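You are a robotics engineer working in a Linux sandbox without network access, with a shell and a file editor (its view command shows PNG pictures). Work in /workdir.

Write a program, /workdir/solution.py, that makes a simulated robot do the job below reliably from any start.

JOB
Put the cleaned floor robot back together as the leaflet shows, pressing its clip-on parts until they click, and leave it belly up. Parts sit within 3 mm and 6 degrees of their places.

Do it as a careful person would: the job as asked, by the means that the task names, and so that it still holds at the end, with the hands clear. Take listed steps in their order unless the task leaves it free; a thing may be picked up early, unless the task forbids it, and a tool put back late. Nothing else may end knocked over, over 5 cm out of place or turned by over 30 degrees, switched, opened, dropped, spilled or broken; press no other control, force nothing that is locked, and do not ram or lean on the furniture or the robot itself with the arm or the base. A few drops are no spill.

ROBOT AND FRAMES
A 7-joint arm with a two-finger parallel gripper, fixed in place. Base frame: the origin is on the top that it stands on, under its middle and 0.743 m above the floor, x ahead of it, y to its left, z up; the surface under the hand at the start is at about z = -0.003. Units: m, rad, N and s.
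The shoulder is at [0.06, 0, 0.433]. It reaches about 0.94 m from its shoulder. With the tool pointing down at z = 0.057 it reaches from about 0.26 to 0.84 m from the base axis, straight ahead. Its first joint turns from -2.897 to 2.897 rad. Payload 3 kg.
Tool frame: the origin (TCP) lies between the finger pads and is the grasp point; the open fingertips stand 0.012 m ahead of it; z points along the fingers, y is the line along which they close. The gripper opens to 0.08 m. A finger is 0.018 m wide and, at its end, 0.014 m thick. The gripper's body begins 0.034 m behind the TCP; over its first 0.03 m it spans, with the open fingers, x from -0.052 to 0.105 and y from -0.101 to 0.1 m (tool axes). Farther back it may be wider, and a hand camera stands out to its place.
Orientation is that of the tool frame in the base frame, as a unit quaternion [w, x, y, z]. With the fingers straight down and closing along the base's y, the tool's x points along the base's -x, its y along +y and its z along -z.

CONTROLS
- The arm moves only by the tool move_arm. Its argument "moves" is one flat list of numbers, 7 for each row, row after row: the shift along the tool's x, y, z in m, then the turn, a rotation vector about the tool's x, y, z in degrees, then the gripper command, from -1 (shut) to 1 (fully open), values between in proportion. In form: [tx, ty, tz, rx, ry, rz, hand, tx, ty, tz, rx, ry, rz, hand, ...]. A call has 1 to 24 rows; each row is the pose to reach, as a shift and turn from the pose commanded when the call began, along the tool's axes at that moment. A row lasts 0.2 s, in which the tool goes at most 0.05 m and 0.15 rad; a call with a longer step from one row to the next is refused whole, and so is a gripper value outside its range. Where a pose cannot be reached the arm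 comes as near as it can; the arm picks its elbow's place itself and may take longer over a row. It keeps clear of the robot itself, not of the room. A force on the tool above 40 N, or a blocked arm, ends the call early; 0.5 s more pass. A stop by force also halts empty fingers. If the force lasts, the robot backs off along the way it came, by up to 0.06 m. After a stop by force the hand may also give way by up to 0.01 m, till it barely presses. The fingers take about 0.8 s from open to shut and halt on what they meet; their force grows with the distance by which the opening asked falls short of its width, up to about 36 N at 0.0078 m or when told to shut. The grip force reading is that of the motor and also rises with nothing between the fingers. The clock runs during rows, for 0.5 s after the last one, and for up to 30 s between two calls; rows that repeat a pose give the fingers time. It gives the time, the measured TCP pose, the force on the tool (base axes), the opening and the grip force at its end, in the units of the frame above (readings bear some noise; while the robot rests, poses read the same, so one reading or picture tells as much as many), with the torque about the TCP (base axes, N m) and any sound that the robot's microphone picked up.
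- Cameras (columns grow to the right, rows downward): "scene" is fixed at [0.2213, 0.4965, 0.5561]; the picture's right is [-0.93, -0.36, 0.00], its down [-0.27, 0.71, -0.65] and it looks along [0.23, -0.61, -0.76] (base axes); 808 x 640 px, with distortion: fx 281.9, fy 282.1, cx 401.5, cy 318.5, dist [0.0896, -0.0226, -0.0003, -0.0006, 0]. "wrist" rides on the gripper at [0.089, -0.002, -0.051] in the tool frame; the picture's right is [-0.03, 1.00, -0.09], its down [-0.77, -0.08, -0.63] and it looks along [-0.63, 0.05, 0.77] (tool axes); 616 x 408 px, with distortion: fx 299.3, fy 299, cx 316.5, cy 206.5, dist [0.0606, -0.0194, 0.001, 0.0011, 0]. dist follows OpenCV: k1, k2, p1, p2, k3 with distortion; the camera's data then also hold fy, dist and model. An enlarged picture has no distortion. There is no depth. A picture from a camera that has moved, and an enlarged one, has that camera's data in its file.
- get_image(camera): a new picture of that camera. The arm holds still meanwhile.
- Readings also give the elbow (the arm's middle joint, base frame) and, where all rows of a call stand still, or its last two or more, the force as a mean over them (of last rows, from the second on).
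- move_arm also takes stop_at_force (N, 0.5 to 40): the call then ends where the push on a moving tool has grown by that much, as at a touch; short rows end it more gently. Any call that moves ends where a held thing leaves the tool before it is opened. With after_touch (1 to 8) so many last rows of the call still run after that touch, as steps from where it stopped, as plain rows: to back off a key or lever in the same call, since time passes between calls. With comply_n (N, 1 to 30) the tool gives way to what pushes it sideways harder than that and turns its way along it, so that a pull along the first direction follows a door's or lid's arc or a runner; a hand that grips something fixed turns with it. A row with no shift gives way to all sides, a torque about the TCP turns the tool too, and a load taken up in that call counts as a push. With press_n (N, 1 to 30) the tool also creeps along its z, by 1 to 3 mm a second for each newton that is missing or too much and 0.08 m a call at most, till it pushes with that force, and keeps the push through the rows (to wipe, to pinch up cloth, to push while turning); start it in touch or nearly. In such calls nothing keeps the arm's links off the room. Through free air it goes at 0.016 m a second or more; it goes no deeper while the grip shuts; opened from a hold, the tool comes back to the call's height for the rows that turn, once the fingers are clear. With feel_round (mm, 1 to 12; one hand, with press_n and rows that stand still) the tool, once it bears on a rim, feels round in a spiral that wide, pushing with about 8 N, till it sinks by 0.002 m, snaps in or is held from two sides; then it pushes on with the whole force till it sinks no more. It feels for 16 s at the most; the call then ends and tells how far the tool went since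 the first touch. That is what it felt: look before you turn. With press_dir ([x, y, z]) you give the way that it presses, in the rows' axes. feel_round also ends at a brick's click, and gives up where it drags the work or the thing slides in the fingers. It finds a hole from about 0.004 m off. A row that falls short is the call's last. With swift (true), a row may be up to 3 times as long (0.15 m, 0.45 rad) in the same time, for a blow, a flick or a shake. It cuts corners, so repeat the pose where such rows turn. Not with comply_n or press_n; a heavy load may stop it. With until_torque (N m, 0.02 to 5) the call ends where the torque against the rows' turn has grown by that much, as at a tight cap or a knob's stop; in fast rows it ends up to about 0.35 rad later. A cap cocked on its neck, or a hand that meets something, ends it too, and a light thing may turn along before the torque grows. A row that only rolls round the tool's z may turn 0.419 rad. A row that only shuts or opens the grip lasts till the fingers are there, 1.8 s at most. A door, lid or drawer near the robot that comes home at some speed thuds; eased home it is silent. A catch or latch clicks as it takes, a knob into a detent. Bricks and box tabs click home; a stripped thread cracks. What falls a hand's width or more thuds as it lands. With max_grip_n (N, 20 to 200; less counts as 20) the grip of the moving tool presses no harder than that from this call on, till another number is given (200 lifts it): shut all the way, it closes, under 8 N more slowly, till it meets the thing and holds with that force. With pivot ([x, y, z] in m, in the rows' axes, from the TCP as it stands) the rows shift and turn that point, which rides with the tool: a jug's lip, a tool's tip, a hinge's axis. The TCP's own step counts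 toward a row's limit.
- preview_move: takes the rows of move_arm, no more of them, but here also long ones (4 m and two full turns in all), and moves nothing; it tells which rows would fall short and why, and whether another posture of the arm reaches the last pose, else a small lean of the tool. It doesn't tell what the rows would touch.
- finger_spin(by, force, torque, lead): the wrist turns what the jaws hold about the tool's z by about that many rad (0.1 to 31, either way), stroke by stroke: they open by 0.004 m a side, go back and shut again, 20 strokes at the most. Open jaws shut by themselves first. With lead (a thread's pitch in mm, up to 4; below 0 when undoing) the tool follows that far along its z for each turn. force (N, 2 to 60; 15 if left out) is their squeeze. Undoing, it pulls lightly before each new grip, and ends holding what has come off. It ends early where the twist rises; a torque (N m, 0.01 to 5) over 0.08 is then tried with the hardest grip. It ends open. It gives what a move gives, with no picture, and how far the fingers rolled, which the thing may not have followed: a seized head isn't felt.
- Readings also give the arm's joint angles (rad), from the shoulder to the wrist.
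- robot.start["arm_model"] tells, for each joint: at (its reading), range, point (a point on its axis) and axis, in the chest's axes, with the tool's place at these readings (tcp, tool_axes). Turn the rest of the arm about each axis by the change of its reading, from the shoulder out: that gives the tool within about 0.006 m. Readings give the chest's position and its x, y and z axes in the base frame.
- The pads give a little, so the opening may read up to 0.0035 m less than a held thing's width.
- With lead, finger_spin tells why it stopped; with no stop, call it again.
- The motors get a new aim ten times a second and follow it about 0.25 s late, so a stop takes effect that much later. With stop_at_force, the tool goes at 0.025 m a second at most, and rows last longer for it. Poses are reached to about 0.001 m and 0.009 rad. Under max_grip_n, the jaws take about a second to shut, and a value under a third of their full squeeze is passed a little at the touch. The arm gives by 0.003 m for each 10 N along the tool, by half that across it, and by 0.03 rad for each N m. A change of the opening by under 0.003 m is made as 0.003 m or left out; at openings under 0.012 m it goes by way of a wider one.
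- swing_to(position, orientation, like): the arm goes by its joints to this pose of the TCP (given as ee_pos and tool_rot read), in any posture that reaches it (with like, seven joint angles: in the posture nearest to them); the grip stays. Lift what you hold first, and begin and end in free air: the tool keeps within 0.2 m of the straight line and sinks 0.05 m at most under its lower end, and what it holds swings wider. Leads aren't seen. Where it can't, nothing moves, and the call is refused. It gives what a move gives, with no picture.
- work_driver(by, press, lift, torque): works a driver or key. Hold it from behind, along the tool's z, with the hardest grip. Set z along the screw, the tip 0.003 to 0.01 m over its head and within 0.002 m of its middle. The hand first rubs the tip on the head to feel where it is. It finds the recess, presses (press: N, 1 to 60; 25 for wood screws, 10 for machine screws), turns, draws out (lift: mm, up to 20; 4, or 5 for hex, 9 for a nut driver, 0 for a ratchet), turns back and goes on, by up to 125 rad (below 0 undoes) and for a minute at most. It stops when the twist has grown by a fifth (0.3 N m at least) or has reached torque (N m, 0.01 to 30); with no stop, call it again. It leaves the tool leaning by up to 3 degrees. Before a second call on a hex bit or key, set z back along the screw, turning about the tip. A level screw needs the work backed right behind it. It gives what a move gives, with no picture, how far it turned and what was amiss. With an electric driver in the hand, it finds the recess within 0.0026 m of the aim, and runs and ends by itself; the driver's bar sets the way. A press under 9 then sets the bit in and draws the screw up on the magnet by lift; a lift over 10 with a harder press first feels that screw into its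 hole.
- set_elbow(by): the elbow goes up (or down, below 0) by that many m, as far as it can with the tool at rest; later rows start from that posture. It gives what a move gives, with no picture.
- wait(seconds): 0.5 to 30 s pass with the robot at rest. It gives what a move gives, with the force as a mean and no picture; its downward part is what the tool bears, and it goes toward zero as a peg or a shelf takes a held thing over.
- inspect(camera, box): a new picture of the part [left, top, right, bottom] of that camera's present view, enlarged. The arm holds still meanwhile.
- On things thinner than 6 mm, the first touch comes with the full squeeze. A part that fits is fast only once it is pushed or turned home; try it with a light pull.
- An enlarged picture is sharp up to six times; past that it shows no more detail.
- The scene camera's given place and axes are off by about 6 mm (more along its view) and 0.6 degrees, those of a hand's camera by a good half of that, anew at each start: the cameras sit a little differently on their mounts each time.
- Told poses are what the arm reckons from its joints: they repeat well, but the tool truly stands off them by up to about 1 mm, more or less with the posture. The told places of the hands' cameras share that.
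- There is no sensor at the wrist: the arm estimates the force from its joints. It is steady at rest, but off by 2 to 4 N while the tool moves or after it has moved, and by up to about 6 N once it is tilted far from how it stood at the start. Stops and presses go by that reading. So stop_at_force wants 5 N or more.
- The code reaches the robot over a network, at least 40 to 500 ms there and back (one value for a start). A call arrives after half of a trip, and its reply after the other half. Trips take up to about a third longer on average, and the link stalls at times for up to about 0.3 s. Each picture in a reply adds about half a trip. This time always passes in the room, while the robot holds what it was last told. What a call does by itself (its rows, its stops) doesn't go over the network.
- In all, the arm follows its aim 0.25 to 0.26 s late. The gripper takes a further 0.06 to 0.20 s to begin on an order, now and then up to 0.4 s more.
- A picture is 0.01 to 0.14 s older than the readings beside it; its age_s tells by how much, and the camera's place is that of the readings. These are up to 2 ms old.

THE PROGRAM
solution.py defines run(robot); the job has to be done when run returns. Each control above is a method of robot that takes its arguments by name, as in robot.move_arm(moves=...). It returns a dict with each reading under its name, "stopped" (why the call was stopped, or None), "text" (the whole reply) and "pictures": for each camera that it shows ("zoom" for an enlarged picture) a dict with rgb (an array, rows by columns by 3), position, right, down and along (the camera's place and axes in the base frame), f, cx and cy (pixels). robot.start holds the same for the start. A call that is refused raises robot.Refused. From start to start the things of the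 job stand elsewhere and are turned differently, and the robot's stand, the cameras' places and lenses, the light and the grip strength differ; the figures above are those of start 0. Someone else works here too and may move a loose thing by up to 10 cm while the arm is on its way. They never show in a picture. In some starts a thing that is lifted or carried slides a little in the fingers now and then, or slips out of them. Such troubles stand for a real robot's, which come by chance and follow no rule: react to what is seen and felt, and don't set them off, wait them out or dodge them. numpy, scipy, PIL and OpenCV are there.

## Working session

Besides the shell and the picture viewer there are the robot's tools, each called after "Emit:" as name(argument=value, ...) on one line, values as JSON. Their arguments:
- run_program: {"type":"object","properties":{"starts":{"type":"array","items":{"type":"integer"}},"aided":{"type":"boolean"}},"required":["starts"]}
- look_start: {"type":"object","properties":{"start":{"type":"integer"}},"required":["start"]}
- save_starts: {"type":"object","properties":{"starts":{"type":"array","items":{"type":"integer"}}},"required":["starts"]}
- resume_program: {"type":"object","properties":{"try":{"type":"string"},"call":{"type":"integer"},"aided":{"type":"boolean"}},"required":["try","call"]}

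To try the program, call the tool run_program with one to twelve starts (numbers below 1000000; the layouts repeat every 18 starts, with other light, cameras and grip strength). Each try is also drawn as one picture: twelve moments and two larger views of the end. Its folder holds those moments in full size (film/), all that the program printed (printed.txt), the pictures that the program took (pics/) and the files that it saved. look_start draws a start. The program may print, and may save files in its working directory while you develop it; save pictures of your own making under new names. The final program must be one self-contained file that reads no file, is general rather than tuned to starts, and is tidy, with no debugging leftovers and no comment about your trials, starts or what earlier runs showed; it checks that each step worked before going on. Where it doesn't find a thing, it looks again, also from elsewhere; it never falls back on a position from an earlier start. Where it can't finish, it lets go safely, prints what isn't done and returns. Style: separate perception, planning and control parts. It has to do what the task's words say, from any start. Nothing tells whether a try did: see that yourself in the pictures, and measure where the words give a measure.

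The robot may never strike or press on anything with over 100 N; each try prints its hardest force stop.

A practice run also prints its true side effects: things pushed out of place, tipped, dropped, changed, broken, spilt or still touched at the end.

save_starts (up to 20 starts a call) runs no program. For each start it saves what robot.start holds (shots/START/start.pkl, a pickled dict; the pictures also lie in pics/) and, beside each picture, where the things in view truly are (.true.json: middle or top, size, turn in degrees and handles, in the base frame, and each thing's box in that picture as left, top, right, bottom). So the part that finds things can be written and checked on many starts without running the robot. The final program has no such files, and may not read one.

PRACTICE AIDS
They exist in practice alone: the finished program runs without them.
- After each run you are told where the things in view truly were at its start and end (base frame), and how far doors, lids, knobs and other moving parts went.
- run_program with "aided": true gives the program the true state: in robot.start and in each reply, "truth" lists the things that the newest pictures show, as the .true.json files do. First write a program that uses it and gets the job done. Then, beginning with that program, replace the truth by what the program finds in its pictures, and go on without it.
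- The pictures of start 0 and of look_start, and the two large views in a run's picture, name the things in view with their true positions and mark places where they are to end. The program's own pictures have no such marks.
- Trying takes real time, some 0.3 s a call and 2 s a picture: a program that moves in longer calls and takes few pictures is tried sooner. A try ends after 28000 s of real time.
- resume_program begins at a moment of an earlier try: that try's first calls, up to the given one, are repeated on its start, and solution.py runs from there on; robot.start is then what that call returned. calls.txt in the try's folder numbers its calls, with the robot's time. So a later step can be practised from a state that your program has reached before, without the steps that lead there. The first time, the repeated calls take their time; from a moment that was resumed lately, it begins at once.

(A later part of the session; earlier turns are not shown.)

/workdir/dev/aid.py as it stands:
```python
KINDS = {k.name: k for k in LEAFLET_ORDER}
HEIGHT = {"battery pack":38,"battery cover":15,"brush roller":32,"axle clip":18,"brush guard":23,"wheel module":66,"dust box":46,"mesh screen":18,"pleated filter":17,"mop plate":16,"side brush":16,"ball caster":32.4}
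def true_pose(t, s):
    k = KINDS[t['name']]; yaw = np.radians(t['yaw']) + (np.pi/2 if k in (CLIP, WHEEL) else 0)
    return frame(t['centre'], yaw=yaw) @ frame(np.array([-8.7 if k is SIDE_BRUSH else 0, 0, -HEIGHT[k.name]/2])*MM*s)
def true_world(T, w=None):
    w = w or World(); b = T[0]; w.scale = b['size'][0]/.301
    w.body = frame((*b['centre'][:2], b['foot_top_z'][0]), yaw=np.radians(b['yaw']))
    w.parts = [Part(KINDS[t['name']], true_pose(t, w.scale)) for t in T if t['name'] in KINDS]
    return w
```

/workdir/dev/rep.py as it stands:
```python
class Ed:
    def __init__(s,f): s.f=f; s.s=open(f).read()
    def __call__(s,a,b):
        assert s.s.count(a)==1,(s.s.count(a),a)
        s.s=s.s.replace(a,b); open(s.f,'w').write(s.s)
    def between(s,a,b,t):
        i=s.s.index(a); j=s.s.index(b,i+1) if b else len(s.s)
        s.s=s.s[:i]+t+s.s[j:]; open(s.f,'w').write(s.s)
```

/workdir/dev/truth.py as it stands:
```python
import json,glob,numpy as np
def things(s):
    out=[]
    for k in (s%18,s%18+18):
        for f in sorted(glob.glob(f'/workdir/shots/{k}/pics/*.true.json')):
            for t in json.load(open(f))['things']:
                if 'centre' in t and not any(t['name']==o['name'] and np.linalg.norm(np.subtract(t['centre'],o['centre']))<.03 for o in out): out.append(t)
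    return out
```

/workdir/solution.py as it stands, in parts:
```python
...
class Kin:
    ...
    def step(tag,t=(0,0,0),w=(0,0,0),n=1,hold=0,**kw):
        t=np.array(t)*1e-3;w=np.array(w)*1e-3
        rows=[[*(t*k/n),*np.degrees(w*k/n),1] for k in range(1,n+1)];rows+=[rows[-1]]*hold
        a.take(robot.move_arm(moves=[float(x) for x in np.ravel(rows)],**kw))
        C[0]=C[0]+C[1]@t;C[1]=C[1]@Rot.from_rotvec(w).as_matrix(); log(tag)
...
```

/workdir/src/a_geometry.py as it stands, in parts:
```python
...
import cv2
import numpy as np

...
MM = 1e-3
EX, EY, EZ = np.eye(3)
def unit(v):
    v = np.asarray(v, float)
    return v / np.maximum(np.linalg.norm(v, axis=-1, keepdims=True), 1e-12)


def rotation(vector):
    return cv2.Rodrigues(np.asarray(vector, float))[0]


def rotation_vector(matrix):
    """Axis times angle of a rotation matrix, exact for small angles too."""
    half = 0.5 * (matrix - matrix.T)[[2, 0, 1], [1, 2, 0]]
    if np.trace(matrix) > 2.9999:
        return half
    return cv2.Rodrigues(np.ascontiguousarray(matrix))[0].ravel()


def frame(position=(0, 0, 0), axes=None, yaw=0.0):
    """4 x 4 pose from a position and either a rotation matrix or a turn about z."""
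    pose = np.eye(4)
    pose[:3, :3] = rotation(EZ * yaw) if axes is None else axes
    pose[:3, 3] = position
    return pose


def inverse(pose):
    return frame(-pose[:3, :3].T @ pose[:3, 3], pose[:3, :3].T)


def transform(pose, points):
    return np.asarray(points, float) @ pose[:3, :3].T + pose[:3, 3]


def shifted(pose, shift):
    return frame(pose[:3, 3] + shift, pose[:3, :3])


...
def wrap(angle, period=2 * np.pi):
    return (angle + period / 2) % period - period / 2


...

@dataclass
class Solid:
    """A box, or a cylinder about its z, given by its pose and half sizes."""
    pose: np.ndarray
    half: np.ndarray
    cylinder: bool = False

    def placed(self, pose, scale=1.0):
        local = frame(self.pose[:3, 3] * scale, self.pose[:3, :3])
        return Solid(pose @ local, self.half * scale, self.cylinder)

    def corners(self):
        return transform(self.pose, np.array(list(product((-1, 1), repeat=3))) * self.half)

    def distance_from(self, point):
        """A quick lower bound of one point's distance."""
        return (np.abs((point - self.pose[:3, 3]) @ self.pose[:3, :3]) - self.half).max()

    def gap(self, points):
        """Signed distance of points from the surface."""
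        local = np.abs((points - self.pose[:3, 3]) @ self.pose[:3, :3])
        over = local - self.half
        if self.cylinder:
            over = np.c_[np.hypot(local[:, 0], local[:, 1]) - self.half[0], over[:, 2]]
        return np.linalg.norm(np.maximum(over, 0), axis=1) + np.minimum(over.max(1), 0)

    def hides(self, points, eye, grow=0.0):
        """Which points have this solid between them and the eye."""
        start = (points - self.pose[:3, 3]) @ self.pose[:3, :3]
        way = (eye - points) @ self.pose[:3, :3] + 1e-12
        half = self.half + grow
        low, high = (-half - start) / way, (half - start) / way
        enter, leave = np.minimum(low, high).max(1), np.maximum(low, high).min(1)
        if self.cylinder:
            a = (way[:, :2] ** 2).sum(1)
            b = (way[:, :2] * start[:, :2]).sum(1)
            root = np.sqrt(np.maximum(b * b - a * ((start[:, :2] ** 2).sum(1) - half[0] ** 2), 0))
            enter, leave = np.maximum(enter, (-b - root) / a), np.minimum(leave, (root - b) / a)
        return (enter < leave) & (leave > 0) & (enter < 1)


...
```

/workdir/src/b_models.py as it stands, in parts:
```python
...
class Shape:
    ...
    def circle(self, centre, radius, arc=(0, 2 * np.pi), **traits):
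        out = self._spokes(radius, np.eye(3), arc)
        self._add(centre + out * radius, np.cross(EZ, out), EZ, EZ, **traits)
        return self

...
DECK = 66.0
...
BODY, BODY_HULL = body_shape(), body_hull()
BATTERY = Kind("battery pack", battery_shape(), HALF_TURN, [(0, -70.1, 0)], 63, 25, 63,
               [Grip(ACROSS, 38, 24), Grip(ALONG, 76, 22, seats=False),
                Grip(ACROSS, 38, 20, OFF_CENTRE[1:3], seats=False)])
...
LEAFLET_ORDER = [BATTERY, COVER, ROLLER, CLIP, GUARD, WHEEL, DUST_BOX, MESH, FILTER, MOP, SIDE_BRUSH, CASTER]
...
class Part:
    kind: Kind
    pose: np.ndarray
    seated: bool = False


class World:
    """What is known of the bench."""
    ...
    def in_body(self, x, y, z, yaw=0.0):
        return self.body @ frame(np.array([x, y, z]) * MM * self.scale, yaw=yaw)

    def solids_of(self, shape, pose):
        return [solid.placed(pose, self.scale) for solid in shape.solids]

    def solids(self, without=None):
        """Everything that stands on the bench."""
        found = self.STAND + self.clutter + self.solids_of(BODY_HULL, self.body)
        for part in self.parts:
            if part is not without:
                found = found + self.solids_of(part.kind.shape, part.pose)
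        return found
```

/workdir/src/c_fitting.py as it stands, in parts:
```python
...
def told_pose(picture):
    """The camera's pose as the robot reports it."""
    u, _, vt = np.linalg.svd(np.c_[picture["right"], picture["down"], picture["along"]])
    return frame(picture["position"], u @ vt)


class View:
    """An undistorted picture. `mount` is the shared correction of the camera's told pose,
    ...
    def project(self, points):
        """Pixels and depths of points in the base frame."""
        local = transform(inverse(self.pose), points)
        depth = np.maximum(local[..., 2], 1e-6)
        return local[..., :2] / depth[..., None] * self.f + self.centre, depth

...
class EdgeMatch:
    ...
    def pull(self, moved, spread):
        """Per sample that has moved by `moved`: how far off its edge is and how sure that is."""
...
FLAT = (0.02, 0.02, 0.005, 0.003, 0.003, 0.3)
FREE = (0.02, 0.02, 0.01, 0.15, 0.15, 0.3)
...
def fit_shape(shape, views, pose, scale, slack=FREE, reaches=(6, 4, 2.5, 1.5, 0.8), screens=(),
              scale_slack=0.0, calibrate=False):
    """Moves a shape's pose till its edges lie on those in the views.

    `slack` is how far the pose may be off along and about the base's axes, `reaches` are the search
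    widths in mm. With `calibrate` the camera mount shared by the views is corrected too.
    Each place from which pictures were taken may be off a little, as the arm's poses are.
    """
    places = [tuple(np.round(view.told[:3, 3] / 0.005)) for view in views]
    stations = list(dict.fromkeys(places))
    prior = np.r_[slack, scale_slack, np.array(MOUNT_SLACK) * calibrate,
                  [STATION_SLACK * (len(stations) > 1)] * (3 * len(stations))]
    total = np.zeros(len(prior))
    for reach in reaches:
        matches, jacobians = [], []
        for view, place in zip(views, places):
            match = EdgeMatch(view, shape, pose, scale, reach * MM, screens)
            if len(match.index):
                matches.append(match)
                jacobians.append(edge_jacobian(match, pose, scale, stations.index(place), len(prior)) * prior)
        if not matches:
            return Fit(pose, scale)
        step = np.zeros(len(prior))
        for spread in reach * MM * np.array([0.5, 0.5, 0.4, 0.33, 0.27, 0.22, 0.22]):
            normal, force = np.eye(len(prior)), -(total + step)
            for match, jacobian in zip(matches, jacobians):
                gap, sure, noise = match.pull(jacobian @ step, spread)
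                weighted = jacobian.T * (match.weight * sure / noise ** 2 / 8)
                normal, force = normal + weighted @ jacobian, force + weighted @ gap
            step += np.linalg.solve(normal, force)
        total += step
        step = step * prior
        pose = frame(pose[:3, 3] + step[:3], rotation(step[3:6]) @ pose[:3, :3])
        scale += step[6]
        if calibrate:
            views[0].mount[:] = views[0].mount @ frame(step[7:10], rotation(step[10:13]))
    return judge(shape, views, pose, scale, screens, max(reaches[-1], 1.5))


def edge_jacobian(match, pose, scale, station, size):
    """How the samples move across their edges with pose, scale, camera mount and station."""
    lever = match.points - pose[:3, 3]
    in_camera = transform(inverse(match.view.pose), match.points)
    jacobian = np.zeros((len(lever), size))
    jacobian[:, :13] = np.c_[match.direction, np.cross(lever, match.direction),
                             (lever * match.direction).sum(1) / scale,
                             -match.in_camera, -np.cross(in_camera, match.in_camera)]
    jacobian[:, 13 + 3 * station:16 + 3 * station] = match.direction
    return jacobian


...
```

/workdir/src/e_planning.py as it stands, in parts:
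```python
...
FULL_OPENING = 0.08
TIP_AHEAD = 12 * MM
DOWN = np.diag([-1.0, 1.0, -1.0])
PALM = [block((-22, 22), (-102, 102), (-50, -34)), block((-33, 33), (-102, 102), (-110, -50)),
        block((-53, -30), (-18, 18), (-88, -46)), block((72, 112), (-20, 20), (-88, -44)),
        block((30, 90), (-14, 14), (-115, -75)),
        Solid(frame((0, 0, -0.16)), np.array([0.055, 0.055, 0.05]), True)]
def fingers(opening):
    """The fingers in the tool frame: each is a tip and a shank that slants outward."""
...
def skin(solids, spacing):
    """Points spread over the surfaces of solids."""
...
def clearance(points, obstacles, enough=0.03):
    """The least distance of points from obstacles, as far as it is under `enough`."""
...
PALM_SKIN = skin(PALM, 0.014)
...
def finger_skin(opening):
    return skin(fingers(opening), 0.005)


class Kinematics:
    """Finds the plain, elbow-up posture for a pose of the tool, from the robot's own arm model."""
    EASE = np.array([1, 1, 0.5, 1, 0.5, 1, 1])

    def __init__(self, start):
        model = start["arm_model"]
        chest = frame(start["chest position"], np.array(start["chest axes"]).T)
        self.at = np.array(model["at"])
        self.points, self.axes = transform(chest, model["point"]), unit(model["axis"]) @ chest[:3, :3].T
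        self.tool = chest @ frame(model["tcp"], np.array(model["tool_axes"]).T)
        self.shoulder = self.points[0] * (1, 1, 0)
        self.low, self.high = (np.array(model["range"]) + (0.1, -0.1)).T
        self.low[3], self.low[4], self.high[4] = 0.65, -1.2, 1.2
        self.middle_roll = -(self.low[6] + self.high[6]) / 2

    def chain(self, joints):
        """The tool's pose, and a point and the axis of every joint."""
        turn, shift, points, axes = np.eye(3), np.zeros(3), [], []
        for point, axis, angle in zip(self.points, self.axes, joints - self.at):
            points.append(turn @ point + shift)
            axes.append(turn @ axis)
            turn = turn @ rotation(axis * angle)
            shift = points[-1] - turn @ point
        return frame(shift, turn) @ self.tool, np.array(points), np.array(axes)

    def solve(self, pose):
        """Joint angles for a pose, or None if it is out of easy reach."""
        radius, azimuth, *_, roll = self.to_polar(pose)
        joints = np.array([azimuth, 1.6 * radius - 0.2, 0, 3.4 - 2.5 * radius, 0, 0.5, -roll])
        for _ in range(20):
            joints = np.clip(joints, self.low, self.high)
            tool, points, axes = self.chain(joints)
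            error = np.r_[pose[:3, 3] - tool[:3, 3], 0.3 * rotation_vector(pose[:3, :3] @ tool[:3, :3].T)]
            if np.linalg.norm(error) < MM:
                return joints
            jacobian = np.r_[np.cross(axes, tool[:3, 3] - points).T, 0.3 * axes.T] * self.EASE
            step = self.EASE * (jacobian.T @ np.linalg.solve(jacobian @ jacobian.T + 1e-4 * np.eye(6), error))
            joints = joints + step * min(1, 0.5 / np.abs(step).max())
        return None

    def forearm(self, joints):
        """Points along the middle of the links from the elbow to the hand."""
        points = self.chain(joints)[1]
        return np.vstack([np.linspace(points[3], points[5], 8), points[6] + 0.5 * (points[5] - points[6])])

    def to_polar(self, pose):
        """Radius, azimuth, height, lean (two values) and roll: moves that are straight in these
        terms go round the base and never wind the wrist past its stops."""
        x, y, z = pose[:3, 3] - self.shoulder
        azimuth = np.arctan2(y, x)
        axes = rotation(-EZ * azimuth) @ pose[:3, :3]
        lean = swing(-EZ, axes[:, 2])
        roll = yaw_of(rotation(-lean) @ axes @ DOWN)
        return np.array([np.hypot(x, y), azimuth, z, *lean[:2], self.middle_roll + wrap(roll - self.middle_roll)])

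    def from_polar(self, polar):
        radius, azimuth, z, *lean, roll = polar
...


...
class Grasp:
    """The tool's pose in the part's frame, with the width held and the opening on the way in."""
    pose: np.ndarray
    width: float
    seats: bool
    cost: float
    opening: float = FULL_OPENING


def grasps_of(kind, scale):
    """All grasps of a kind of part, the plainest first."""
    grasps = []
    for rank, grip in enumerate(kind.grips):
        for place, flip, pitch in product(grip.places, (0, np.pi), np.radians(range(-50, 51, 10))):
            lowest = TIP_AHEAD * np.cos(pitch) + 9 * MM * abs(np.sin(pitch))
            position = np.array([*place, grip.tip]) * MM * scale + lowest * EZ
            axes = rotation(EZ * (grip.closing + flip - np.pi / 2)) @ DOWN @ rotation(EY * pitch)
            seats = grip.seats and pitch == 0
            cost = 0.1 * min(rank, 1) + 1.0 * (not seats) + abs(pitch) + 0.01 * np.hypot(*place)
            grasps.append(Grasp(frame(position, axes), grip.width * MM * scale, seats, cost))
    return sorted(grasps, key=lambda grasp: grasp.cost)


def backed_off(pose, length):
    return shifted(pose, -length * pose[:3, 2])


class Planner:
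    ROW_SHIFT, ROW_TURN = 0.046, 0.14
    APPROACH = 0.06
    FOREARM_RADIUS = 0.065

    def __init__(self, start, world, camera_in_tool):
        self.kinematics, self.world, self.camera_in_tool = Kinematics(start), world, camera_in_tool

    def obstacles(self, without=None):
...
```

View /workdir/v.png

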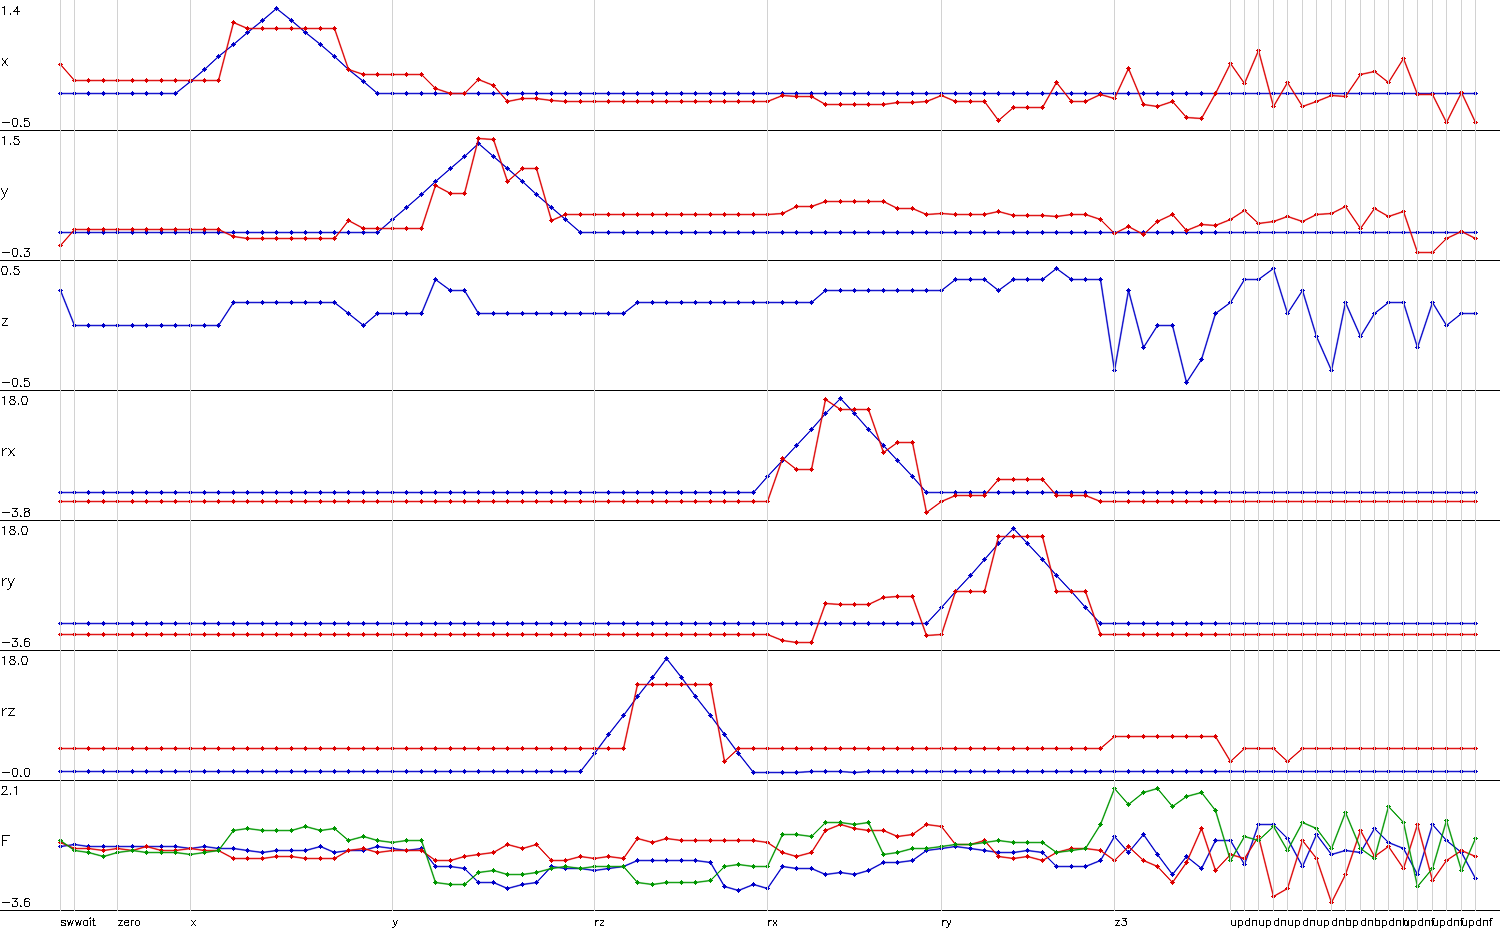

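```bash
cd /workdir; python3 - <<'E'
import sys;sys.path.insert(0,'/workdir/dev')
from rep import Ed
e=Ed('/workdir/src/e_planning.py')
e.between('class Kinematics:','    def chain(','''class Kinematics:
    """Joint angles for poses of the tool, from the robot's own arm model. Besides the plain,
    elbow-up posture there are two with the wrist turned over, which reach close to the base."""
    PLAIN, POSTURES = 0.0, (0.0, 2.6, -2.6)
    EASE = np.array([1, 1, 0.5, 1, 0.3, 1, 1])

    def __init__(self, start):
        model = start["arm_model"]
        chest = frame(start["chest position"], np.array(start["chest axes"]).T)
        self.at = np.array(model["at"])
        self.points, self.axes = transform(chest, model["point"]), unit(model["axis"]) @ chest[:3, :3].T
        self.tool = chest @ frame(model["tcp"], np.array(model["tool_axes"]).T)
        self.shoulder = self.points[0] * (1, 1, 0)
        self.low, self.high = (np.array(model["range"]) + (0.1, -0.1)).T
        self.low[3] = 0.62
        self.middle_roll = -(self.low[6] + self.high[6]) / 2

''')
e.between('    def solve(self, pose):','            tool, points, axes','''    def solve(self, pose, posture=PLAIN):
        """Joint angles for a pose, or None if it is out of easy reach in that posture."""
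        radius, azimuth, *_, roll = self.to_polar(pose)
        low, high = self.low.copy(), self.high.copy()
        play = 0.2 if posture else 0.8
        low[4], high[4] = posture - play, posture + play
        if posture:
            radius, roll = radius + 0.17, self.middle_roll + wrap(roll + posture - self.middle_roll)
        joints = np.array([azimuth, 1.6 * radius - 0.2, 0, 3.4 - 2.5 * radius, posture, 0.5 * (not posture), -roll])
        for _ in range(20):
            joints = np.clip(joints, low, high)
''')
e('''        """Radius, azimuth, height, lean (two values) and roll: moves that are straight in these
        terms go round the base and never wind the wrist past its stops."""''','''        """The tool's radius, azimuth and height, its lean (two values) and its roll."""''')
e.between('class Planner:',None,'''@dataclass
class Stance:
    """A pose of the tool with the joint angles by which to reach it."""
    pose: np.ndarray
    joints: np.ndarray


class Planner:
    APPROACH = 0.045
    FOREARM_RADIUS = 0.065

    def __init__(self, start, world, camera_in_tool):
        self.kinematics, self.world, self.camera_in_tool = Kinematics(start), world, camera_in_tool

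    def obstacles(self, without=None):
        ground = self.world.body[2, 3] - 0.008
        return self.world.solids(without) + [Solid(frame((0, 0, ground - 0.5)), np.array([2, 2, 0.5]))]

    def forearm_clearance(self, joints):
        tall = self.world.STAND + self.world.clutter
        return clearance(self.kinematics.forearm(joints), tall, 0.1) - self.FOREARM_RADIUS

    def stance(self, *poses, postures=Kinematics.POSTURES):
        """A stance at the first pose from which the others are within reach too, or None."""
        for posture in postures:
            for pose in poses[::-1]:
                joints = self.kinematics.solve(pose, posture)
                if joints is None or self.forearm_clearance(joints) < 0:
                    break
            else:
                return Stance(poses[0], joints)
        return None

    def detours(self, start, goal):
        """Lists of joint angles to pass on the way, from none to a high arc near the base."""
        kinematics = self.kinematics
        yield []
        ends = [kinematics.to_polar(kinematics.chain(joints)[0]) for joints in (start, goal)]
        postures = [min(kinematics.POSTURES, key=lambda p: abs(p - joints[4])) for joints in (start, goal)]
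        for height in max(end[2] for end in ends) + np.arange(0, 0.36, 0.03):
            raised = [kinematics.solve(kinematics.from_polar(np.r_[end[:2], min(height, 0.2 if p else 1), end[3:]]), p)
                      for end, p in zip(ends, postures)]
            yield from ([raised[0]], [raised[1]], raised)
            for outermost in (0.7, 0.4):
                upright = [kinematics.solve(kinematics.from_polar(
                    (np.clip(end[0], 0.36, outermost), end[1], height, 0, 0, np.clip(end[5], -1.9, 3.4)))) for end in ends]
                yield from (upright, [raised[0], *upright], [*upright, raised[1]], [raised[0], *upright, raised[1]])

    def route(self, start, goal, opening, load=None, without=None):
        """Stances that lead from the joint angles `start` to the stance `goal`, as low as is clear
        for the hand and for the points of its load. None if there is no clear way."""
        obstacles = self.obstacles(without)
        points = np.vstack([PALM_SKIN, finger_skin(round(opening, 3))[::3]] + ([] if load is None else [load]))

        def room(joints):
            hand = transform(self.kinematics.chain(joints)[0], points)
            return min(clearance(hand, obstacles), self.forearm_clearance(joints) + 0.01)

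        wanted = min(room(start), room(goal.joints))
        wanted -= 0.3 * abs(wanted) + MM
        best, most = None, min(0.0, wanted)
        for vias in self.detours(start, goal.joints):
            if any(via is None for via in vias):
                continue
            corners, least = [start, *vias, goal.joints], np.inf
            for joints in steps_between(corners, np.array([0.06, 0.04, 0.06, 0.06, 0.15, 0.1, 0.2])):
                least = min(least, room(joints))
                if least < most:
                    break
            else:
                best, most = corners, least
                if least >= wanted:
                    break
        if best is None:
            return None
        stops = list(steps_between(best, np.array([1.2, 1.2, 2, 2, 7, 2, 7])))[:-1]
        return [Stance(self.kinematics.chain(joints)[0], joints) for joints in stops] + [goal]

    def aim(self, target, heading, slant, away):
        """The tool's pose that has the camera look at a target, `slant` off the vertical."""
        axes = rotation(EZ * heading) @ rotation(-EY * slant) @ np.c_[EY, EX, -EZ]
        return frame(target - away * axes[:, 2], axes @ rotation(-EX * 0.12)) @ inverse(self.camera_in_tool)

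    def viewpoints(self, points, away=0.22, heading=None, slants=(0.25, 0.5, 0, 0.75)):
        """Clear stances from which the camera sees all these points, if possible along `heading`."""
        target, obstacles = points.mean(0), self.obstacles()
        if heading is None:
            heading = self.kinematics.to_polar(frame(target, DOWN))[1]
        screens = self.world.STAND + self.world.clutter
        hand = np.vstack([PALM_SKIN, finger_skin(FULL_OPENING)])
        for farther, slant, turn in product((0, 0.08, 0.2), slants, (0, 0.8, -0.8, 1.5, -1.5, 2.3, -2.3, 3.1)):
            pose = self.aim(target, heading + turn, slant, away + farther)
            eye = (pose @ self.camera_in_tool)[:3, 3]
            if any(solid.hides(points, eye).any() for solid in screens):
                continue
            stance = self.stance(pose)
            if stance and clearance(transform(pose, hand), obstacles) > 0.025:
                yield stance

    def crowding(self, pose, opening, obstacles):
        """A cost for how near the hand comes to things on its straight way to a pose."""
        way = [backed_off(pose, length) for length in np.linspace(0, self.APPROACH, 4)]
        palm = clearance(np.vstack([transform(step, PALM_SKIN) for step in way[::3]]), obstacles, 0.012)
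        tips = clearance(np.vstack([transform(step, finger_skin(opening)) for step in way]), obstacles, 0.004)
        return 2 * (1 - palm / 0.012) ** 2 + (1 - tips / 0.004) ** 2

    def choose_grasp(self, part, usable):
        """The best grasp of a part where it lies, among those that `usable` lets pass."""
        obstacles = self.obstacles(part)
        best, least = None, 6.0
        for grasp in grasps_of(part.kind, self.world.scale):
            pose = part.pose @ grasp.pose
            stance = grasp.cost < least and pose[2, 2] < -0.5 and self.stance(backed_off(pose, self.APPROACH), pose)
            if not stance:
                continue
            cost = grasp.cost + 0.03 * abs(stance.joints[6]) + 0.05 * abs(stance.joints[4])
            for spare, unease in ((0.016, 0), (0.009, 0.15), (0.005, 0.4)):
                opening = round(min(grasp.width + spare, FULL_OPENING), 3)
                total = cost + unease + self.crowding(pose, opening, obstacles)
                if total < least and usable(grasp):
                    best, least = replace(grasp, opening=opening, cost=total), total
        return best

    def choose_seat(self, part, grasp):
        """The free seat (x, y, turn) into which a part goes most easily in this grasp, or None."""
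        kind, obstacles = part.kind, self.obstacles(part)
        best, least = None, np.inf
        for (x, y, yaw), turn in product(self.world.free_seats(kind), np.arange(0, 6.28, kind.period)):
            above, lowest = (self.world.in_body(x, y, z, yaw + turn) @ grasp.pose
                             for z in (kind.entry + HOVER, grasp.deepest))
            stance = self.stance(above, lowest)
            room = clearance(transform(lowest, PALM_SKIN), obstacles, 0.02)
            if stance and room > 0.004:
                cost = 0.1 * abs(stance.joints[4]) + 0.05 * abs(stance.joints[6]) - 30 * room
                if cost < least:
                    best, least = (x, y, yaw + turn), cost
        return best


''')
e('''def backed_off(''','''def steps_between(corners, longest):
    """Joint angles along straight legs, no further apart than `longest`, without the first."""
    for start, end in zip(corners, corners[1:]):
        if np.abs(end - start).max() > 0.01:
            yield from np.linspace(start, end, int((np.abs(end - start) / longest).max()) + 2)[1:]


def backed_off(''')
e('''    """The tool's pose in the part's frame, with the width held and the opening on the way in."""
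    pose: np.ndarray
    width: float
    seats: bool
''','''    """The tool's pose in the part's frame, with the width held and the opening on the way in.
    `deepest` is the height to which the part can be lowered into its seat while held so."""
    pose: np.ndarray
    width: float
    seats: bool
    deepest: float
''')
e("grasps.append(Grasp(frame(position, axes), grip.width * MM * scale, seats, cost))","deepest = max(kind.home, kind.floor + 1.5 - grip.tip)\n            grasps.append(Grasp(frame(position, axes), grip.width * MM * scale, seats, deepest, cost))")
e("TIP_AHEAD = 12 * MM\n","TIP_AHEAD = 12 * MM\nHOVER = 28.0\n")
e=Ed('/workdir/src/b_models.py')
e("    seated: bool = False\n","    seat: tuple = None\n")
e('''    def solids_of(''','''    def free_seats(self, kind):
        taken = [part.seat[:2] for part in self.parts if part.kind is kind and part.seat]
        return [seat for seat in kind.seats if seat[:2] not in taken]

    def solids_of(''')
e('''    def solids(self, without''','''    def corners_of(self, shape, pose):
        return np.vstack([solid.corners() for solid in self.solids_of(shape, pose)])

    def solids(self, without''')
e=Ed('/workdir/src/c_fitting.py')
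e("scale_slack=0.0, calibrate=False):","scale_slack=0.0, calibrate=False, pivot=None):")
e("""    `slack` is how far the pose may be off along and about the base's axes, `reaches` are the search
    widths in mm. With""","""    `slack` is how far the pose may be off along and about the axes of `pivot`, a frame that rides
    with the shape (its own by default); `reaches` are the search widths in mm. With""")
e("    total = np.zeros(len(prior))\n","    total = np.zeros(len(prior))\n    pivot = pose if pivot is None else pivot\n    on_pivot = inverse(pivot) @ pose\n")
e("edge_jacobian(match, pose, scale, stations","edge_jacobian(match, pivot, scale, stations")
e("        pose = frame(pose[:3, 3] + step[:3], rotation(step[3:6]) @ pose[:3, :3])\n","        pivot = pivot @ frame(step[:3], rotation(step[3:6]))\n        pose = pivot @ on_pivot\n")
e("def edge_jacobian(match, pose, scale, station, size):","def edge_jacobian(match, pivot, scale, station, size):")
e("    lever = match.points - pose[:3, 3]\n","    lever, across = transform(inverse(pivot), match.points), match.direction @ pivot[:3, :3]\n")
e("""np.c_[match.direction, np.cross(lever, match.direction),
                             (lever * match.direction).sum(1) / scale,""","""np.c_[across, np.cross(lever, across), (lever * across).sum(1) / scale,""")
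E
cat > src/f_control.py <<'E'
# ======================================================================================
# Control: the arm and its camera
# ======================================================================================

class Trouble(Exception):
    """A step did not work out."""


class Arm:
    """Moves the tool. `goal` is the pose last commanded, `pose` the one last measured."""
    ROW_TURN = 0.14

    def __init__(self, robot):
        self.robot, self.clicks = robot, 0
        self._read(robot.start)
        self.goal, self.opening = self.pose, self.width

    def _read(self, reply):
        w, x, y, z = reply["tool_rot"]
        self.pose = frame(reply["ee_pos"], Rotation.from_quat((x, y, z, w)).as_matrix())
        self.joints, self.force = np.array(reply["joint angles"]), np.array(reply["contact_force"])
        self.width, self.stopped = reply["width"], reply["stopped"]
        self.clicks += "click" in reply["text"]

    def swing(self, stance):
        x, y, z, w = Rotation.from_matrix(stance.pose[:3, :3]).as_quat().tolist()
        try:
            self._read(self.robot.swing_to(position=stance.pose[:3, 3].tolist(), orientation=[w, x, y, z],
                                           like=stance.joints.tolist()))
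        except self.robot.Refused as refusal:
            raise Trouble(f"a swing was refused ({refusal})") from refusal
        self.goal = self.pose if self.stopped else stance.pose
        if self.stopped:
            raise Trouble(f"a swing was stopped ({self.stopped})")

    def follow(self, poses, **options):
        """Runs through poses, one row each. Returns whether it got to the end."""
        hand = float(np.clip(2 * self.opening / FULL_OPENING - 1, -1, 1))
        for first in range(0, len(poses), 24):
            batch = poses[first:first + 24]
            steps = [inverse(self.goal) @ pose for pose in batch]
            rows = [[*step[:3, 3], *np.degrees(rotation_vector(step[:3, :3])), hand] for step in steps]
            self._read(self.robot.move_arm(moves=np.ravel(rows).tolist(), **options))
            gave_way = self.stopped or "press_n" in options
            self.goal = self.pose if gave_way else batch[-1]
            if self.stopped:
                return False
        return True

    def move(self, target, step=0.03, **options):
        """Goes straight to a pose, by rows of at most `step`."""
        change = inverse(self.goal) @ target
        shift, turn = change[:3, 3], rotation_vector(change[:3, :3])
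        count = int(max(np.linalg.norm(shift) / step, np.linalg.norm(turn) / self.ROW_TURN)) + 1
        shares = np.arange(1, count + 1) / count
        return self.follow([self.goal @ frame(shift * share, rotation(turn * share)) for share in shares], **options)

    def set_jaws(self, opening, **options):
        if opening != self.opening:
            self.opening = opening
            self.follow([self.goal] * 2, **options)

    def press(self, force, rows, **options):
        return self.follow([self.goal] * rows, press_n=force, **options)


class Camera:
    """Takes undistorted, enlarged pictures with the camera on the hand."""

    def __init__(self, robot, arm):
        self.robot, self.arm = robot, arm
        self.lens = robot.start["pictures"]["wrist"]
        self.size = np.array(self.lens["rgb"].shape[1::-1])
        self.in_tool = inverse(arm.pose) @ told_pose(self.lens)
        self.mount = np.eye(4)

    def shoot(self, box):
        picture = self.robot.inspect(camera="wrist", box=[int(edge) for edge in box])["pictures"]["zoom"]
        hand = [Solid(self.arm.pose @ solid.pose, solid.half + MM) for solid in fingers(self.arm.width) + PALM[:2]]
        return View(picture, self.mount, hand)

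    def tool_pose(self, view):
        """Where the tool was when a picture was taken."""
        return view.told @ inverse(self.in_tool)

    def pixels(self, points):
        """Where points lie in the camera's own, distorted picture."""
        local = transform(inverse(self.arm.pose @ self.in_tool @ self.mount), points)
        flat = np.clip(local[:, :2] / np.maximum(local[:, 2:], 0.01), -1.3, 1.3)
        square, lens = (flat ** 2).sum(1, keepdims=True), self.lens
        bulge = 1 + lens["dist"][0] * square + lens["dist"][1] * square ** 2
        return flat * bulge * lens["f"] + (lens["cx"], lens["cy"])

    def picture_of(self, points, margin=15, widest=330):
        """Views that between them cover these points, as far as the camera sees them."""
        pixels = self.pixels(points)
        low = np.clip(pixels.min(0) - margin, 0, self.size - 60)
        high = np.clip(pixels.max(0) + margin, low + 60, self.size)
        columns, rows = (np.linspace(a, b, int((b - a) / widest) + 2) for a, b in zip(low, high))
        return [self.shoot((left, top, right, bottom))
                for top, bottom in zip(rows, rows[1:]) for left, right in zip(columns, columns[1:])]


E
cat > src/g_job.py <<'E'
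# ======================================================================================
# The job
# ======================================================================================

IN_JAWS = (0.002, 0.0005, 0.0015, 0.01, 0.05, 0.015)
BODY_AT_REST = (0.001, 0.001, 0.0007, 0.003, 0.003, 0.005)


class Job:
    def __init__(self, robot):
        self.world, self.arm = World(), Arm(robot)
        self.camera = Camera(robot, self.arm)
        self.planner = Planner(robot.start, self.world, self.camera.in_tool)
        self.load = self.held = None

    def travel(self, stance):
        """Takes the hand, and the part in it, through free air to a stance."""
        if stance is None:
            raise Trouble("a pose is out of reach")
        load = self.load and skin(self.world.solids_of(self.load.kind.shape, self.held), 0.012)
        route = self.planner.route(self.arm.joints, stance, self.arm.width, load, self.load)
        if route is None:
            raise Trouble("there is no clear way")
        for stop in route:
            self.arm.swing(stop)

    def calibrate(self):
        """Fits the body, the kit's scale and the camera's mount to views from far and near."""
        world, planner, views = self.world, self.planner, []
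        deck = world.in_body(0, 0, DECK)
        edge = transform(world.body, BODY.samples[::10, :3] * world.scale)
        azimuth = planner.kinematics.to_polar(frame(deck[:3, 3], DOWN))[1]
        for aside, turn, slant, away in ((0, 0, 0, 0.46), (0.12, 0, 0, 0.3), (-0.12, 0, 0, 0.3), (0, -1.5, 0.4, 0.19),
                                         (0, 0, 0.2, 0.19), (0, 1.5, 0.4, 0.19), (0, 3, 0.6, 0.19)):
            target = transform(deck, [(aside, 0, 0)])
            self.travel(next(planner.viewpoints(target, away, azimuth + turn, (slant, 0.2, 0)), None))
            views += self.camera.picture_of(edge)
        fit = fit_shape(BODY, views, world.body, world.scale, FLAT, (8, 5, 3, 2, 1.2, 0.8),
                        scale_slack=0.03, calibrate=True)
        world.body, world.scale = fit.pose, fit.scale
        log("calibrated", fit.support, fit.scale, self.camera.mount, fit.pose)  # DEV

    def measure(self, part, views, reaches):
        screens = self.world.solids(part)
        fit = fit_shape(part.kind.shape, views, part.pose, self.world.scale, FREE, reaches, screens)
        log("measure", part.kind.name, fit.support, fit.in_sight, inverse(part.pose) @ fit.pose, show=fit)  # DEV
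        part.pose = fit.pose

    def pick(self, part):
        world, planner, arm, shape = self.world, self.planner, self.arm, part.kind.shape
        self.travel(next(planner.viewpoints(world.corners_of(shape, part.pose)), None))
        arm.set_jaws(FULL_OPENING)
        views = self.camera.picture_of(world.corners_of(shape, part.pose), 25)
        self.measure(part, views, (8, 5, 3, 1.5, 0.8))
        grasp = planner.choose_grasp(part, lambda g: not g.seats or planner.choose_seat(part, g))
        if grasp is None:
            raise Trouble("no grasp reaches it")
        log("grasp", grasp.cost, grasp.seats, grasp.width, grasp.opening)  # DEV
        pose = part.pose @ grasp.pose
        self.travel(planner.stance(backed_off(pose, planner.APPROACH), pose))
        views += self.camera.picture_of(world.corners_of(shape, part.pose))
        self.measure(part, views, (3, 1.5, 0.8))
        pose = part.pose @ grasp.pose
        arm.set_jaws(grasp.opening)
        if not arm.move(pose, 0.005, stop_at_force=10):
            raise Trouble("the fingers met something")
        arm.set_jaws(0.0)
        log("gripped", arm.width, grasp.width, arm.force)  # DEV
        self.load, self.held = part, inverse(grasp.pose)
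        arm.move(shifted(pose, 0.02 * EZ), 0.01)
        return grasp

    def sight(self, part, seat):
        """Measures the held part and the body in the same pictures."""
        world, shape = self.world, part.kind.shape
        views = self.camera.picture_of(np.vstack([world.corners_of(shape, self.arm.pose @ self.held),
                                                  world.corners_of(shape, world.in_body(*seat[:2], DECK, seat[2]))]), 90)
        tool = self.camera.tool_pose(views[-1])
        fit = fit_shape(shape, views, tool @ self.held, world.scale, IN_JAWS, (4, 2, 1, 0.6), pivot=tool)
        log("in hand", fit.support, fit.in_sight, inverse(tool) @ fit.pose @ inverse(self.held), show=fit)  # DEV
        part.pose, self.held = fit.pose, inverse(tool) @ fit.pose
        screens = [solid for other in world.parts for solid in world.solids_of(other.kind.shape, other.pose)]
        fit = fit_shape(BODY, views, world.body, world.scale, BODY_AT_REST, (3, 1.5, 0.8), screens,
                        pivot=world.in_body(*seat[:2], DECK))
        log("body", fit.support, fit.in_sight, inverse(world.body) @ fit.pose, show=fit)  # DEV
        world.body = fit.pose

    def height(self):
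        """How high the held part's underside is in the body, in the models' mm."""
        return (inverse(self.world.body) @ self.arm.pose @ self.held)[2, 3] / self.world.scale / MM

    def insert(self, part, grasp):
        world, arm, kind = self.world, self.arm, part.kind
        seat = self.planner.choose_seat(part, grasp)

        def tool_at(height):
            return world.in_body(*seat[:2], height, seat[2]) @ inverse(self.held)

        self.travel(self.planner.stance(tool_at(kind.entry + HOVER), tool_at(grasp.deepest)))
        self.sight(part, seat)
        arm.move(tool_at(kind.entry + 3), 0.01)
        self.sight(part, seat)
        arm.move(tool_at(kind.entry + 2), 0.01)
        log("hover", self.height(), arm.force, inverse(arm.goal) @ arm.pose)  # DEV
        arm.move(tool_at(kind.entry - 2.5), 0.001)
        log("entered", self.height(), arm.force, inverse(arm.goal) @ arm.pose)  # DEV
        if self.height() > kind.entry - 1.4:
            arm.press(10, 5, feel_round=3)
            log("felt", self.height(), arm.force, inverse(tool_at(self.height())) @ arm.pose)  # DEV
        if self.height() > grasp.deepest + 1:
            arm.move(shifted(arm.goal, EZ * (grasp.deepest - self.height()) * MM * world.scale), 0.002, stop_at_force=12)
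            log("lowered", self.height(), arm.force, inverse(tool_at(self.height())) @ arm.pose)  # DEV
        if kind is not BATTERY:
            arm.press(28, 10)
            log("pressed", self.height(), arm.force, inverse(tool_at(self.height())) @ arm.pose)  # DEV
            arm.press(3, 5)
            log("eased", self.height(), arm.force, inverse(tool_at(self.height())) @ arm.pose)  # DEV
        part.pose, part.seat = world.in_body(*seat[:2], self.height() if kind is not BATTERY else kind.home, seat[2]), seat
        self.load = None
        arm.set_jaws(arm.width + 0.006)
        arm.move(shifted(arm.goal, EZ * 0.04), 0.01)
        self.measure(part, self.camera.picture_of(world.corners_of(kind.shape, part.pose), 40), (4, 2, 1))
        log("SEATED", inverse(world.in_body(*seat[:2], 0, seat[2])) @ part.pose)  # DEV

    def run(self):
        self.survey()
        self.calibrate()
        for kind in LEAFLET_ORDER:
            for part in [part for part in self.world.parts if part.kind is kind]:
                self.insert(part, self.pick(part))


def run(robot):
    Job(robot).run()
E
cat > dev/devlog.py <<'E'
# ---- development only ----
import time as _time, pickle as _pickle, os as _os, traceback as _tb
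_LOG = open('log.txt', 'w'); _N = [0, 0.0, 0]; _T0 = _time.time()
def _fmt(v):
    if isinstance(v, np.ndarray) and v.shape == (4, 4):
        return '<%.1f %.1f %.1f|%.1f %.1f %.1f>' % (*v[:3, 3] * 1e3, *np.degrees(rotation_vector(v[:3, :3])))
    if isinstance(v, np.ndarray): return '[' + ' '.join('%.3g' % x for x in v.ravel()) + ']'
    if isinstance(v, (float, np.floating)): return '%.4g' % v if abs(v) >= 10 else '%.3g' % v
    return str(v)
def log(*a, show=None):
    tag = ''
    if show is not None and show.matches:
        _N[2] += 1; tag = ' #%d' % _N[2]; ims = []
        for m in show.matches:
            im = (255 * (m.view.rgb[:, :, ::-1] / 255.) ** .7).astype(np.uint8).copy()
            for p, k in zip(m.view.project(m.points)[0], m.pull(0, .3e-3)[1]):
                cv2.circle(im, tuple(int(v) for v in np.round(p * 16)), 18, (0, 255, 0) if k > .5 else (0, 0, 255), -1, cv2.LINE_AA, 4)
            ims.append(im)
        h = max(i.shape[0] for i in ims)
        cv2.imwrite('fit%03d.jpg' % _N[2], np.hstack([np.pad(i, ((0, h - i.shape[0]), (0, 4), (0, 0))) for i in ims[-4:]]), [cv2.IMWRITE_JPEG_QUALITY, 80])
    print('%d %.0f:' % (_N[0], _N[1]), *map(_fmt, a), tag, file=_LOG, flush=True)
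class _Spy:
    def __init__(s, r): s.r = r; s.start = r.start; s.Refused = r.Refused; s.truth = r.start.get('truth')
    def __getattr__(s, n):
        def call(**k):
            _N[0] += 1; rep = getattr(s.r, n)(**k); _N[1] = rep.get('time_s', _N[1]); s.truth = rep.get('truth', s.truth); s.last = rep
            known = ('time_s', 'ee_pos', 'tool_rot', 'contact_force', 'moment', 'width', 'grasp_force', 'joint', 'elbow', 'chest', 'truth')
            extra = [l for l in rep['text'].split('\n') if not l.startswith(known)]
            if extra and n != 'inspect': log('  >', ' | '.join(extra)[:260])
            return rep
        return call
_run = run
def run(robot):
    try: _run(_Spy(robot))
    except Exception: log(_tb.format_exc()); print(_tb.format_exc()[-600:])
    log('real time', _time.time() - _T0, 'cpu', _time.process_time())
E
cat > dev/aided.py <<'E'
def _survey(self):
    w = true_world(self.arm.robot.start['truth'], self.world)
    w.clutter = [Solid(w.body @ frame((0, .3, .125), rotation(EX * -.52)), np.array([.3, .02, .16]))]
Job.survey = _survey
E
cat > build.py <<'E'
import sys,glob,re
src=''.join(open(f).read() for f in sorted(glob.glob('/workdir/src/[a-z]_*.py')))
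if len(sys.argv)>1:
    src+='\n\n'+'\n'.join(open(f'/workdir/dev/{n}.py').read() for n in sys.argv[1:])
else:
    src=''.join(l for l in src.splitlines(True) if not l.rstrip().endswith('# DEV'))
compile(src,'solution.py','exec');open('/workdir/solution.py','w').write(src);print(len(src.splitlines()),'lines')
E
sed -i 's/^import numpy as np$/import numpy as np\nfrom scipy.spatial.transform import Rotation/' src/a_geometry.py
python3 build.py aid aided devlog
```

```text
1221 lines
```

Emit:
run_program(starts=[0], aided=true)

```text
start 0: the program ran to its end; ended at 45 s after 35 calls; force stops 0; side effects: vac battery is still touched; picture: runs/014_start0/film.png
truly, at the start (base frame, m): floor robot body middle [0.36, -0.066, 0.042], turned -104.0 degrees; battery pack middle [0.142, -0.341, 0.023], turned -88.0 degrees; brush roller middle [0.436, 0.285, 0.02], turned -101.0 degrees; dust box middle [0.251, 0.36, 0.027], turned 92.0 degrees; mesh screen middle [0.369, -0.314, 0.013], turned 74.0 degrees; pleated filter middle [0.273, -0.498, 0.013], turned 73.0 degrees; battery cover middle [0.119, -0.445, 0.012], turned 148.0 degrees; brush guard middle [0.531, 0.272, 0.015], turned -80.0 degrees; axle clip middle [0.322, 0.283, 0.013], turned 91.0 degrees; wheel module middle [0.356, 0.151, 0.036], turned -128.0 degrees; side brush middle [0.279, 0.201, 0.012], turned 47.0 degrees; axle clip middle [0.331, 0.388, 0.013], turned 87.0 degrees; wheel module middle [0.297, -0.247, 0.036], turned -133.0 degrees; side brush middle [0.282, -0.337, 0.012], turned -7.0 degrees; ball caster middle [0.358, 0.248, 0.02], turned 102.0 degrees; mop plate middle [0.435, -0.384, 0.012], turned -93.0 degrees
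truly, at the end (base frame, m): floor robot body middle [0.36, -0.066, 0.042], turned -104.0 degrees; battery pack middle [0.143, -0.341, 0.112], turned -89.0 degrees; brush roller middle [0.436, 0.285, 0.02], turned -101.0 degrees; dust box middle [0.251, 0.36, 0.027], turned 92.0 degrees; mesh screen middle [0.369, -0.314, 0.013], turned 74.0 degrees; pleated filter middle [0.273, -0.498, 0.013], turned 73.0 degrees; battery cover middle [0.119, -0.445, 0.012], turned 148.0 degrees; brush guard middle [0.531, 0.272, 0.015], turned -80.0 degrees; axle clip middle [0.322, 0.283, 0.013], turned 91.0 degrees; wheel module middle [0.356, 0.151, 0.036], turned -128.0 degrees; side brush middle [0.279, 0.201, 0.012], turned 47.0 degrees; axle clip middle [0.331, 0.388, 0.013], turned 87.0 degrees; wheel module middle [0.297, -0.247, 0.036], turned -133.0 degrees; side brush middle [0.282, -0.337, 0.012], turned -7.0 degrees; ball caster middle [0.358, 0.248, 0.02], turned 102.0 degrees; mop plate middle [0.435, -0.384, 0.012], turned -93.0 degrees
 line 1163, in run
    self.insert(part, self.pick(part))
    ~~~~~~~~~~~^^^^^^^^^^^^^^^^^^^^^^^
  File "solution.py", line 1132, in insert
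    self.travel(self.planner.stance(tool_at(kind.entry + HOVER), tool_at(grasp.deepest)))
    ~~~~~~~~~~~^^^^^^^^^^^^^^^^^^^^^^^^^^^^^^^^^^^^^^^^^^^^^^^^^^^^^^^^^^^^^^^^^^^^^^^^^^
  File "solution.py", line 1058, in travel
    self.arm.swing(stop)
    ~~~~~~~~~~~~~~^^^^^^
  File "solution.py", line 961, in swing
    raise Trouble(f"a swing was refused ({refusal})") from refusal
<run_path>.Trouble: a swing was refused (it found no way there; nothing moved)
```

```bash
cd /workdir; cat $(ls -d runs/* | tail -1)/log.txt | cut -c1-250
```

```text
25 27: calibrated 0.943 0.968 <0.1 1.6 1.2|-0.1 0.2 -0.0> <359.9 -65.6 5.6|-0.0 0.0 -103.6> 
27 34: measure battery pack 0.978 1 <3.1 -1.2 -3.4|-2.5 -3.1 -0.5>  #1
27 34: grasp 0.0109 True 0.0368 0.053 
29 37: measure battery pack 0.986 1 <-2.6 1.2 3.8|2.5 3.4 0.2>  #2
30 38:   > mean force: [-0.42, -0.24, 0.01] 
32 42:   > mean force: [1.6, -0.04, 0.67] 
32 42: gripped 0.0365 0.0368 [1.8 0.5 0.3] 
35 45: Traceback (most recent call last):
  File "solution.py", line 958, in swing
    self._read(self.robot.swing_to(position=stance.pose[:3, 3].tolist(), orientation=[w, x, y, z],
               ~~~~~~~~~~~~~~~~~~~^^^^^^^^^^^^^^^^^^^^^^^^^^^^^^^^^^^^^^^^^^^^^^^^^^^^^^^^^^^^^^^^
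                                   like=stance.joints.tolist()))
                                   ^^^^^^^^^^^^^^^^^^^^^^^^^^^^
  File "solution.py", line 1211, in call
    _N[0] += 1; rep = getattr(s.r, n)(**k); _N[1] = rep.get('time_s', _N[1]); s.truth = rep.get('truth', s.truth); s.last = rep
                      ~~~~~~~~~~~~~~~^^^^^
           ~~~~~~~~~~~~^^
Refused: it found no way there; nothing moved

The above exception was the direct cause of the following exception:

Traceback (most recent call last):
  File "solution.py", line 1219, in run
    try: _run(_Spy(robot))
         ~~~~^^^^^^^^^^^^^
  File "solution.py", line 1167, in run
    Job(robot).run()
    ~~~~~~~~~~~~~~^^
  File "solution.py", line 1163, in run
    self.insert(part, self.pick(part))
    ~~~~~~~~~~~^^^^^^^^^^^^^^^^^^^^^^^
  File "solution.py", line 1132, in insert
    self.travel(self.planner.stance(tool_at(kind.entry + HOVER), tool_at(grasp.deepest)))
    ~~~~~~~~~~~^^^^^^^^^^^^^^^^^^^^^^^^^^^^^^^^^^^^^^^^^^^^^^^^^^^^^^^^^^^^^^^^^^^^^^^^^^
  File "solution.py", line 1058, in travel
    self.arm.swing(stop)
    ~~~~~~~~~~~~~~^^^^^^
  File "solution.py", line 961, in swing
    raise Trouble(f"a swing was refused ({refusal})") from refusal
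<run_path>.Trouble: a swing was refused (it found no way there; nothing moved)
 
35 45: real time 39 cpu 2.27 
```

```bash
cd /workdir; tail -4 runs/014_start0/calls.txt | cut -c1-400; cat > dev/p3.py <<'E'
exec(open('dev/meas.py').read()); exec(open('dev/aid.py').read())
from truth import things
s=0
st=pickle.load(open(f'shots/{s}/start.pkl','rb')); w=true_world(things(s))
cam=inverse(frame(st['ee_pos'],DOWN))@told_pose(st['pictures']['wrist'])
P=Planner(st,w,cam);K=P.kinematics;p=w.parts[0]
g=P.choose_grasp(p,lambda g:P.choose_seat(p,g));seat=P.choose_seat(p,g)
q0=K.solve(shifted(p.pose@g.pose,EZ*.02))
S=P.stance(*[w.in_body(*seat[:2],z,seat[2])@g.pose for z in (91,g.deepest)])
R=P.route(q0,S,.036,skin(w.solids_of(p.kind.shape,inverse(g.pose)),.012),p)
for r in R: print(r.joints,K.to_polar(r.pose))
for q in np.linspace(R[0].joints,R[1].joints,9): print(K.chain(q)[0][:3,3],K.to_polar(K.chain(q)[0]))
E
python3 dev/p3.py
```

```text
31 40.8 s move_arm
32 42.3 s move_arm
33 43.6 s move_arm
34 45.1 s swing_to
[-1.33  0.28  0.    2.83  0.    0.04  0.2 ] [ 0.35 -1.33  0.13  0.    0.   -0.2 ]
[-0.27  0.34  0.22  2.68  2.62 -0.15 -0.87] [ 0.24 -0.21  0.13  0.   -0.   -1.61]
[ 0.14 -0.34  0.13] [ 0.35 -1.33  0.13  0.    0.   -0.2 ]
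[ 0.18 -0.34  0.13] [ 0.36 -1.24  0.13  0.01 -0.03 -0.33]
[ 0.21 -0.33  0.13] [ 0.36 -1.15  0.13  0.02 -0.06 -0.45]
[ 0.23 -0.31  0.13] [ 0.36 -1.06  0.13  0.02 -0.09 -0.58]
[ 0.26 -0.28  0.13] [ 0.34 -0.95  0.13  0.   -0.1  -0.73]
[ 0.28 -0.23  0.13] [ 0.32 -0.82  0.13 -0.01 -0.09 -0.89]
[ 0.29 -0.18  0.13] [ 0.29 -0.67  0.13 -0.02 -0.07 -1.08]
[ 0.3  -0.12  0.13] [ 0.26 -0.47  0.13 -0.02 -0.04 -1.31]
[ 0.29 -0.05  0.13] [ 0.24 -0.21  0.13  0.    0.   -1.61]
```

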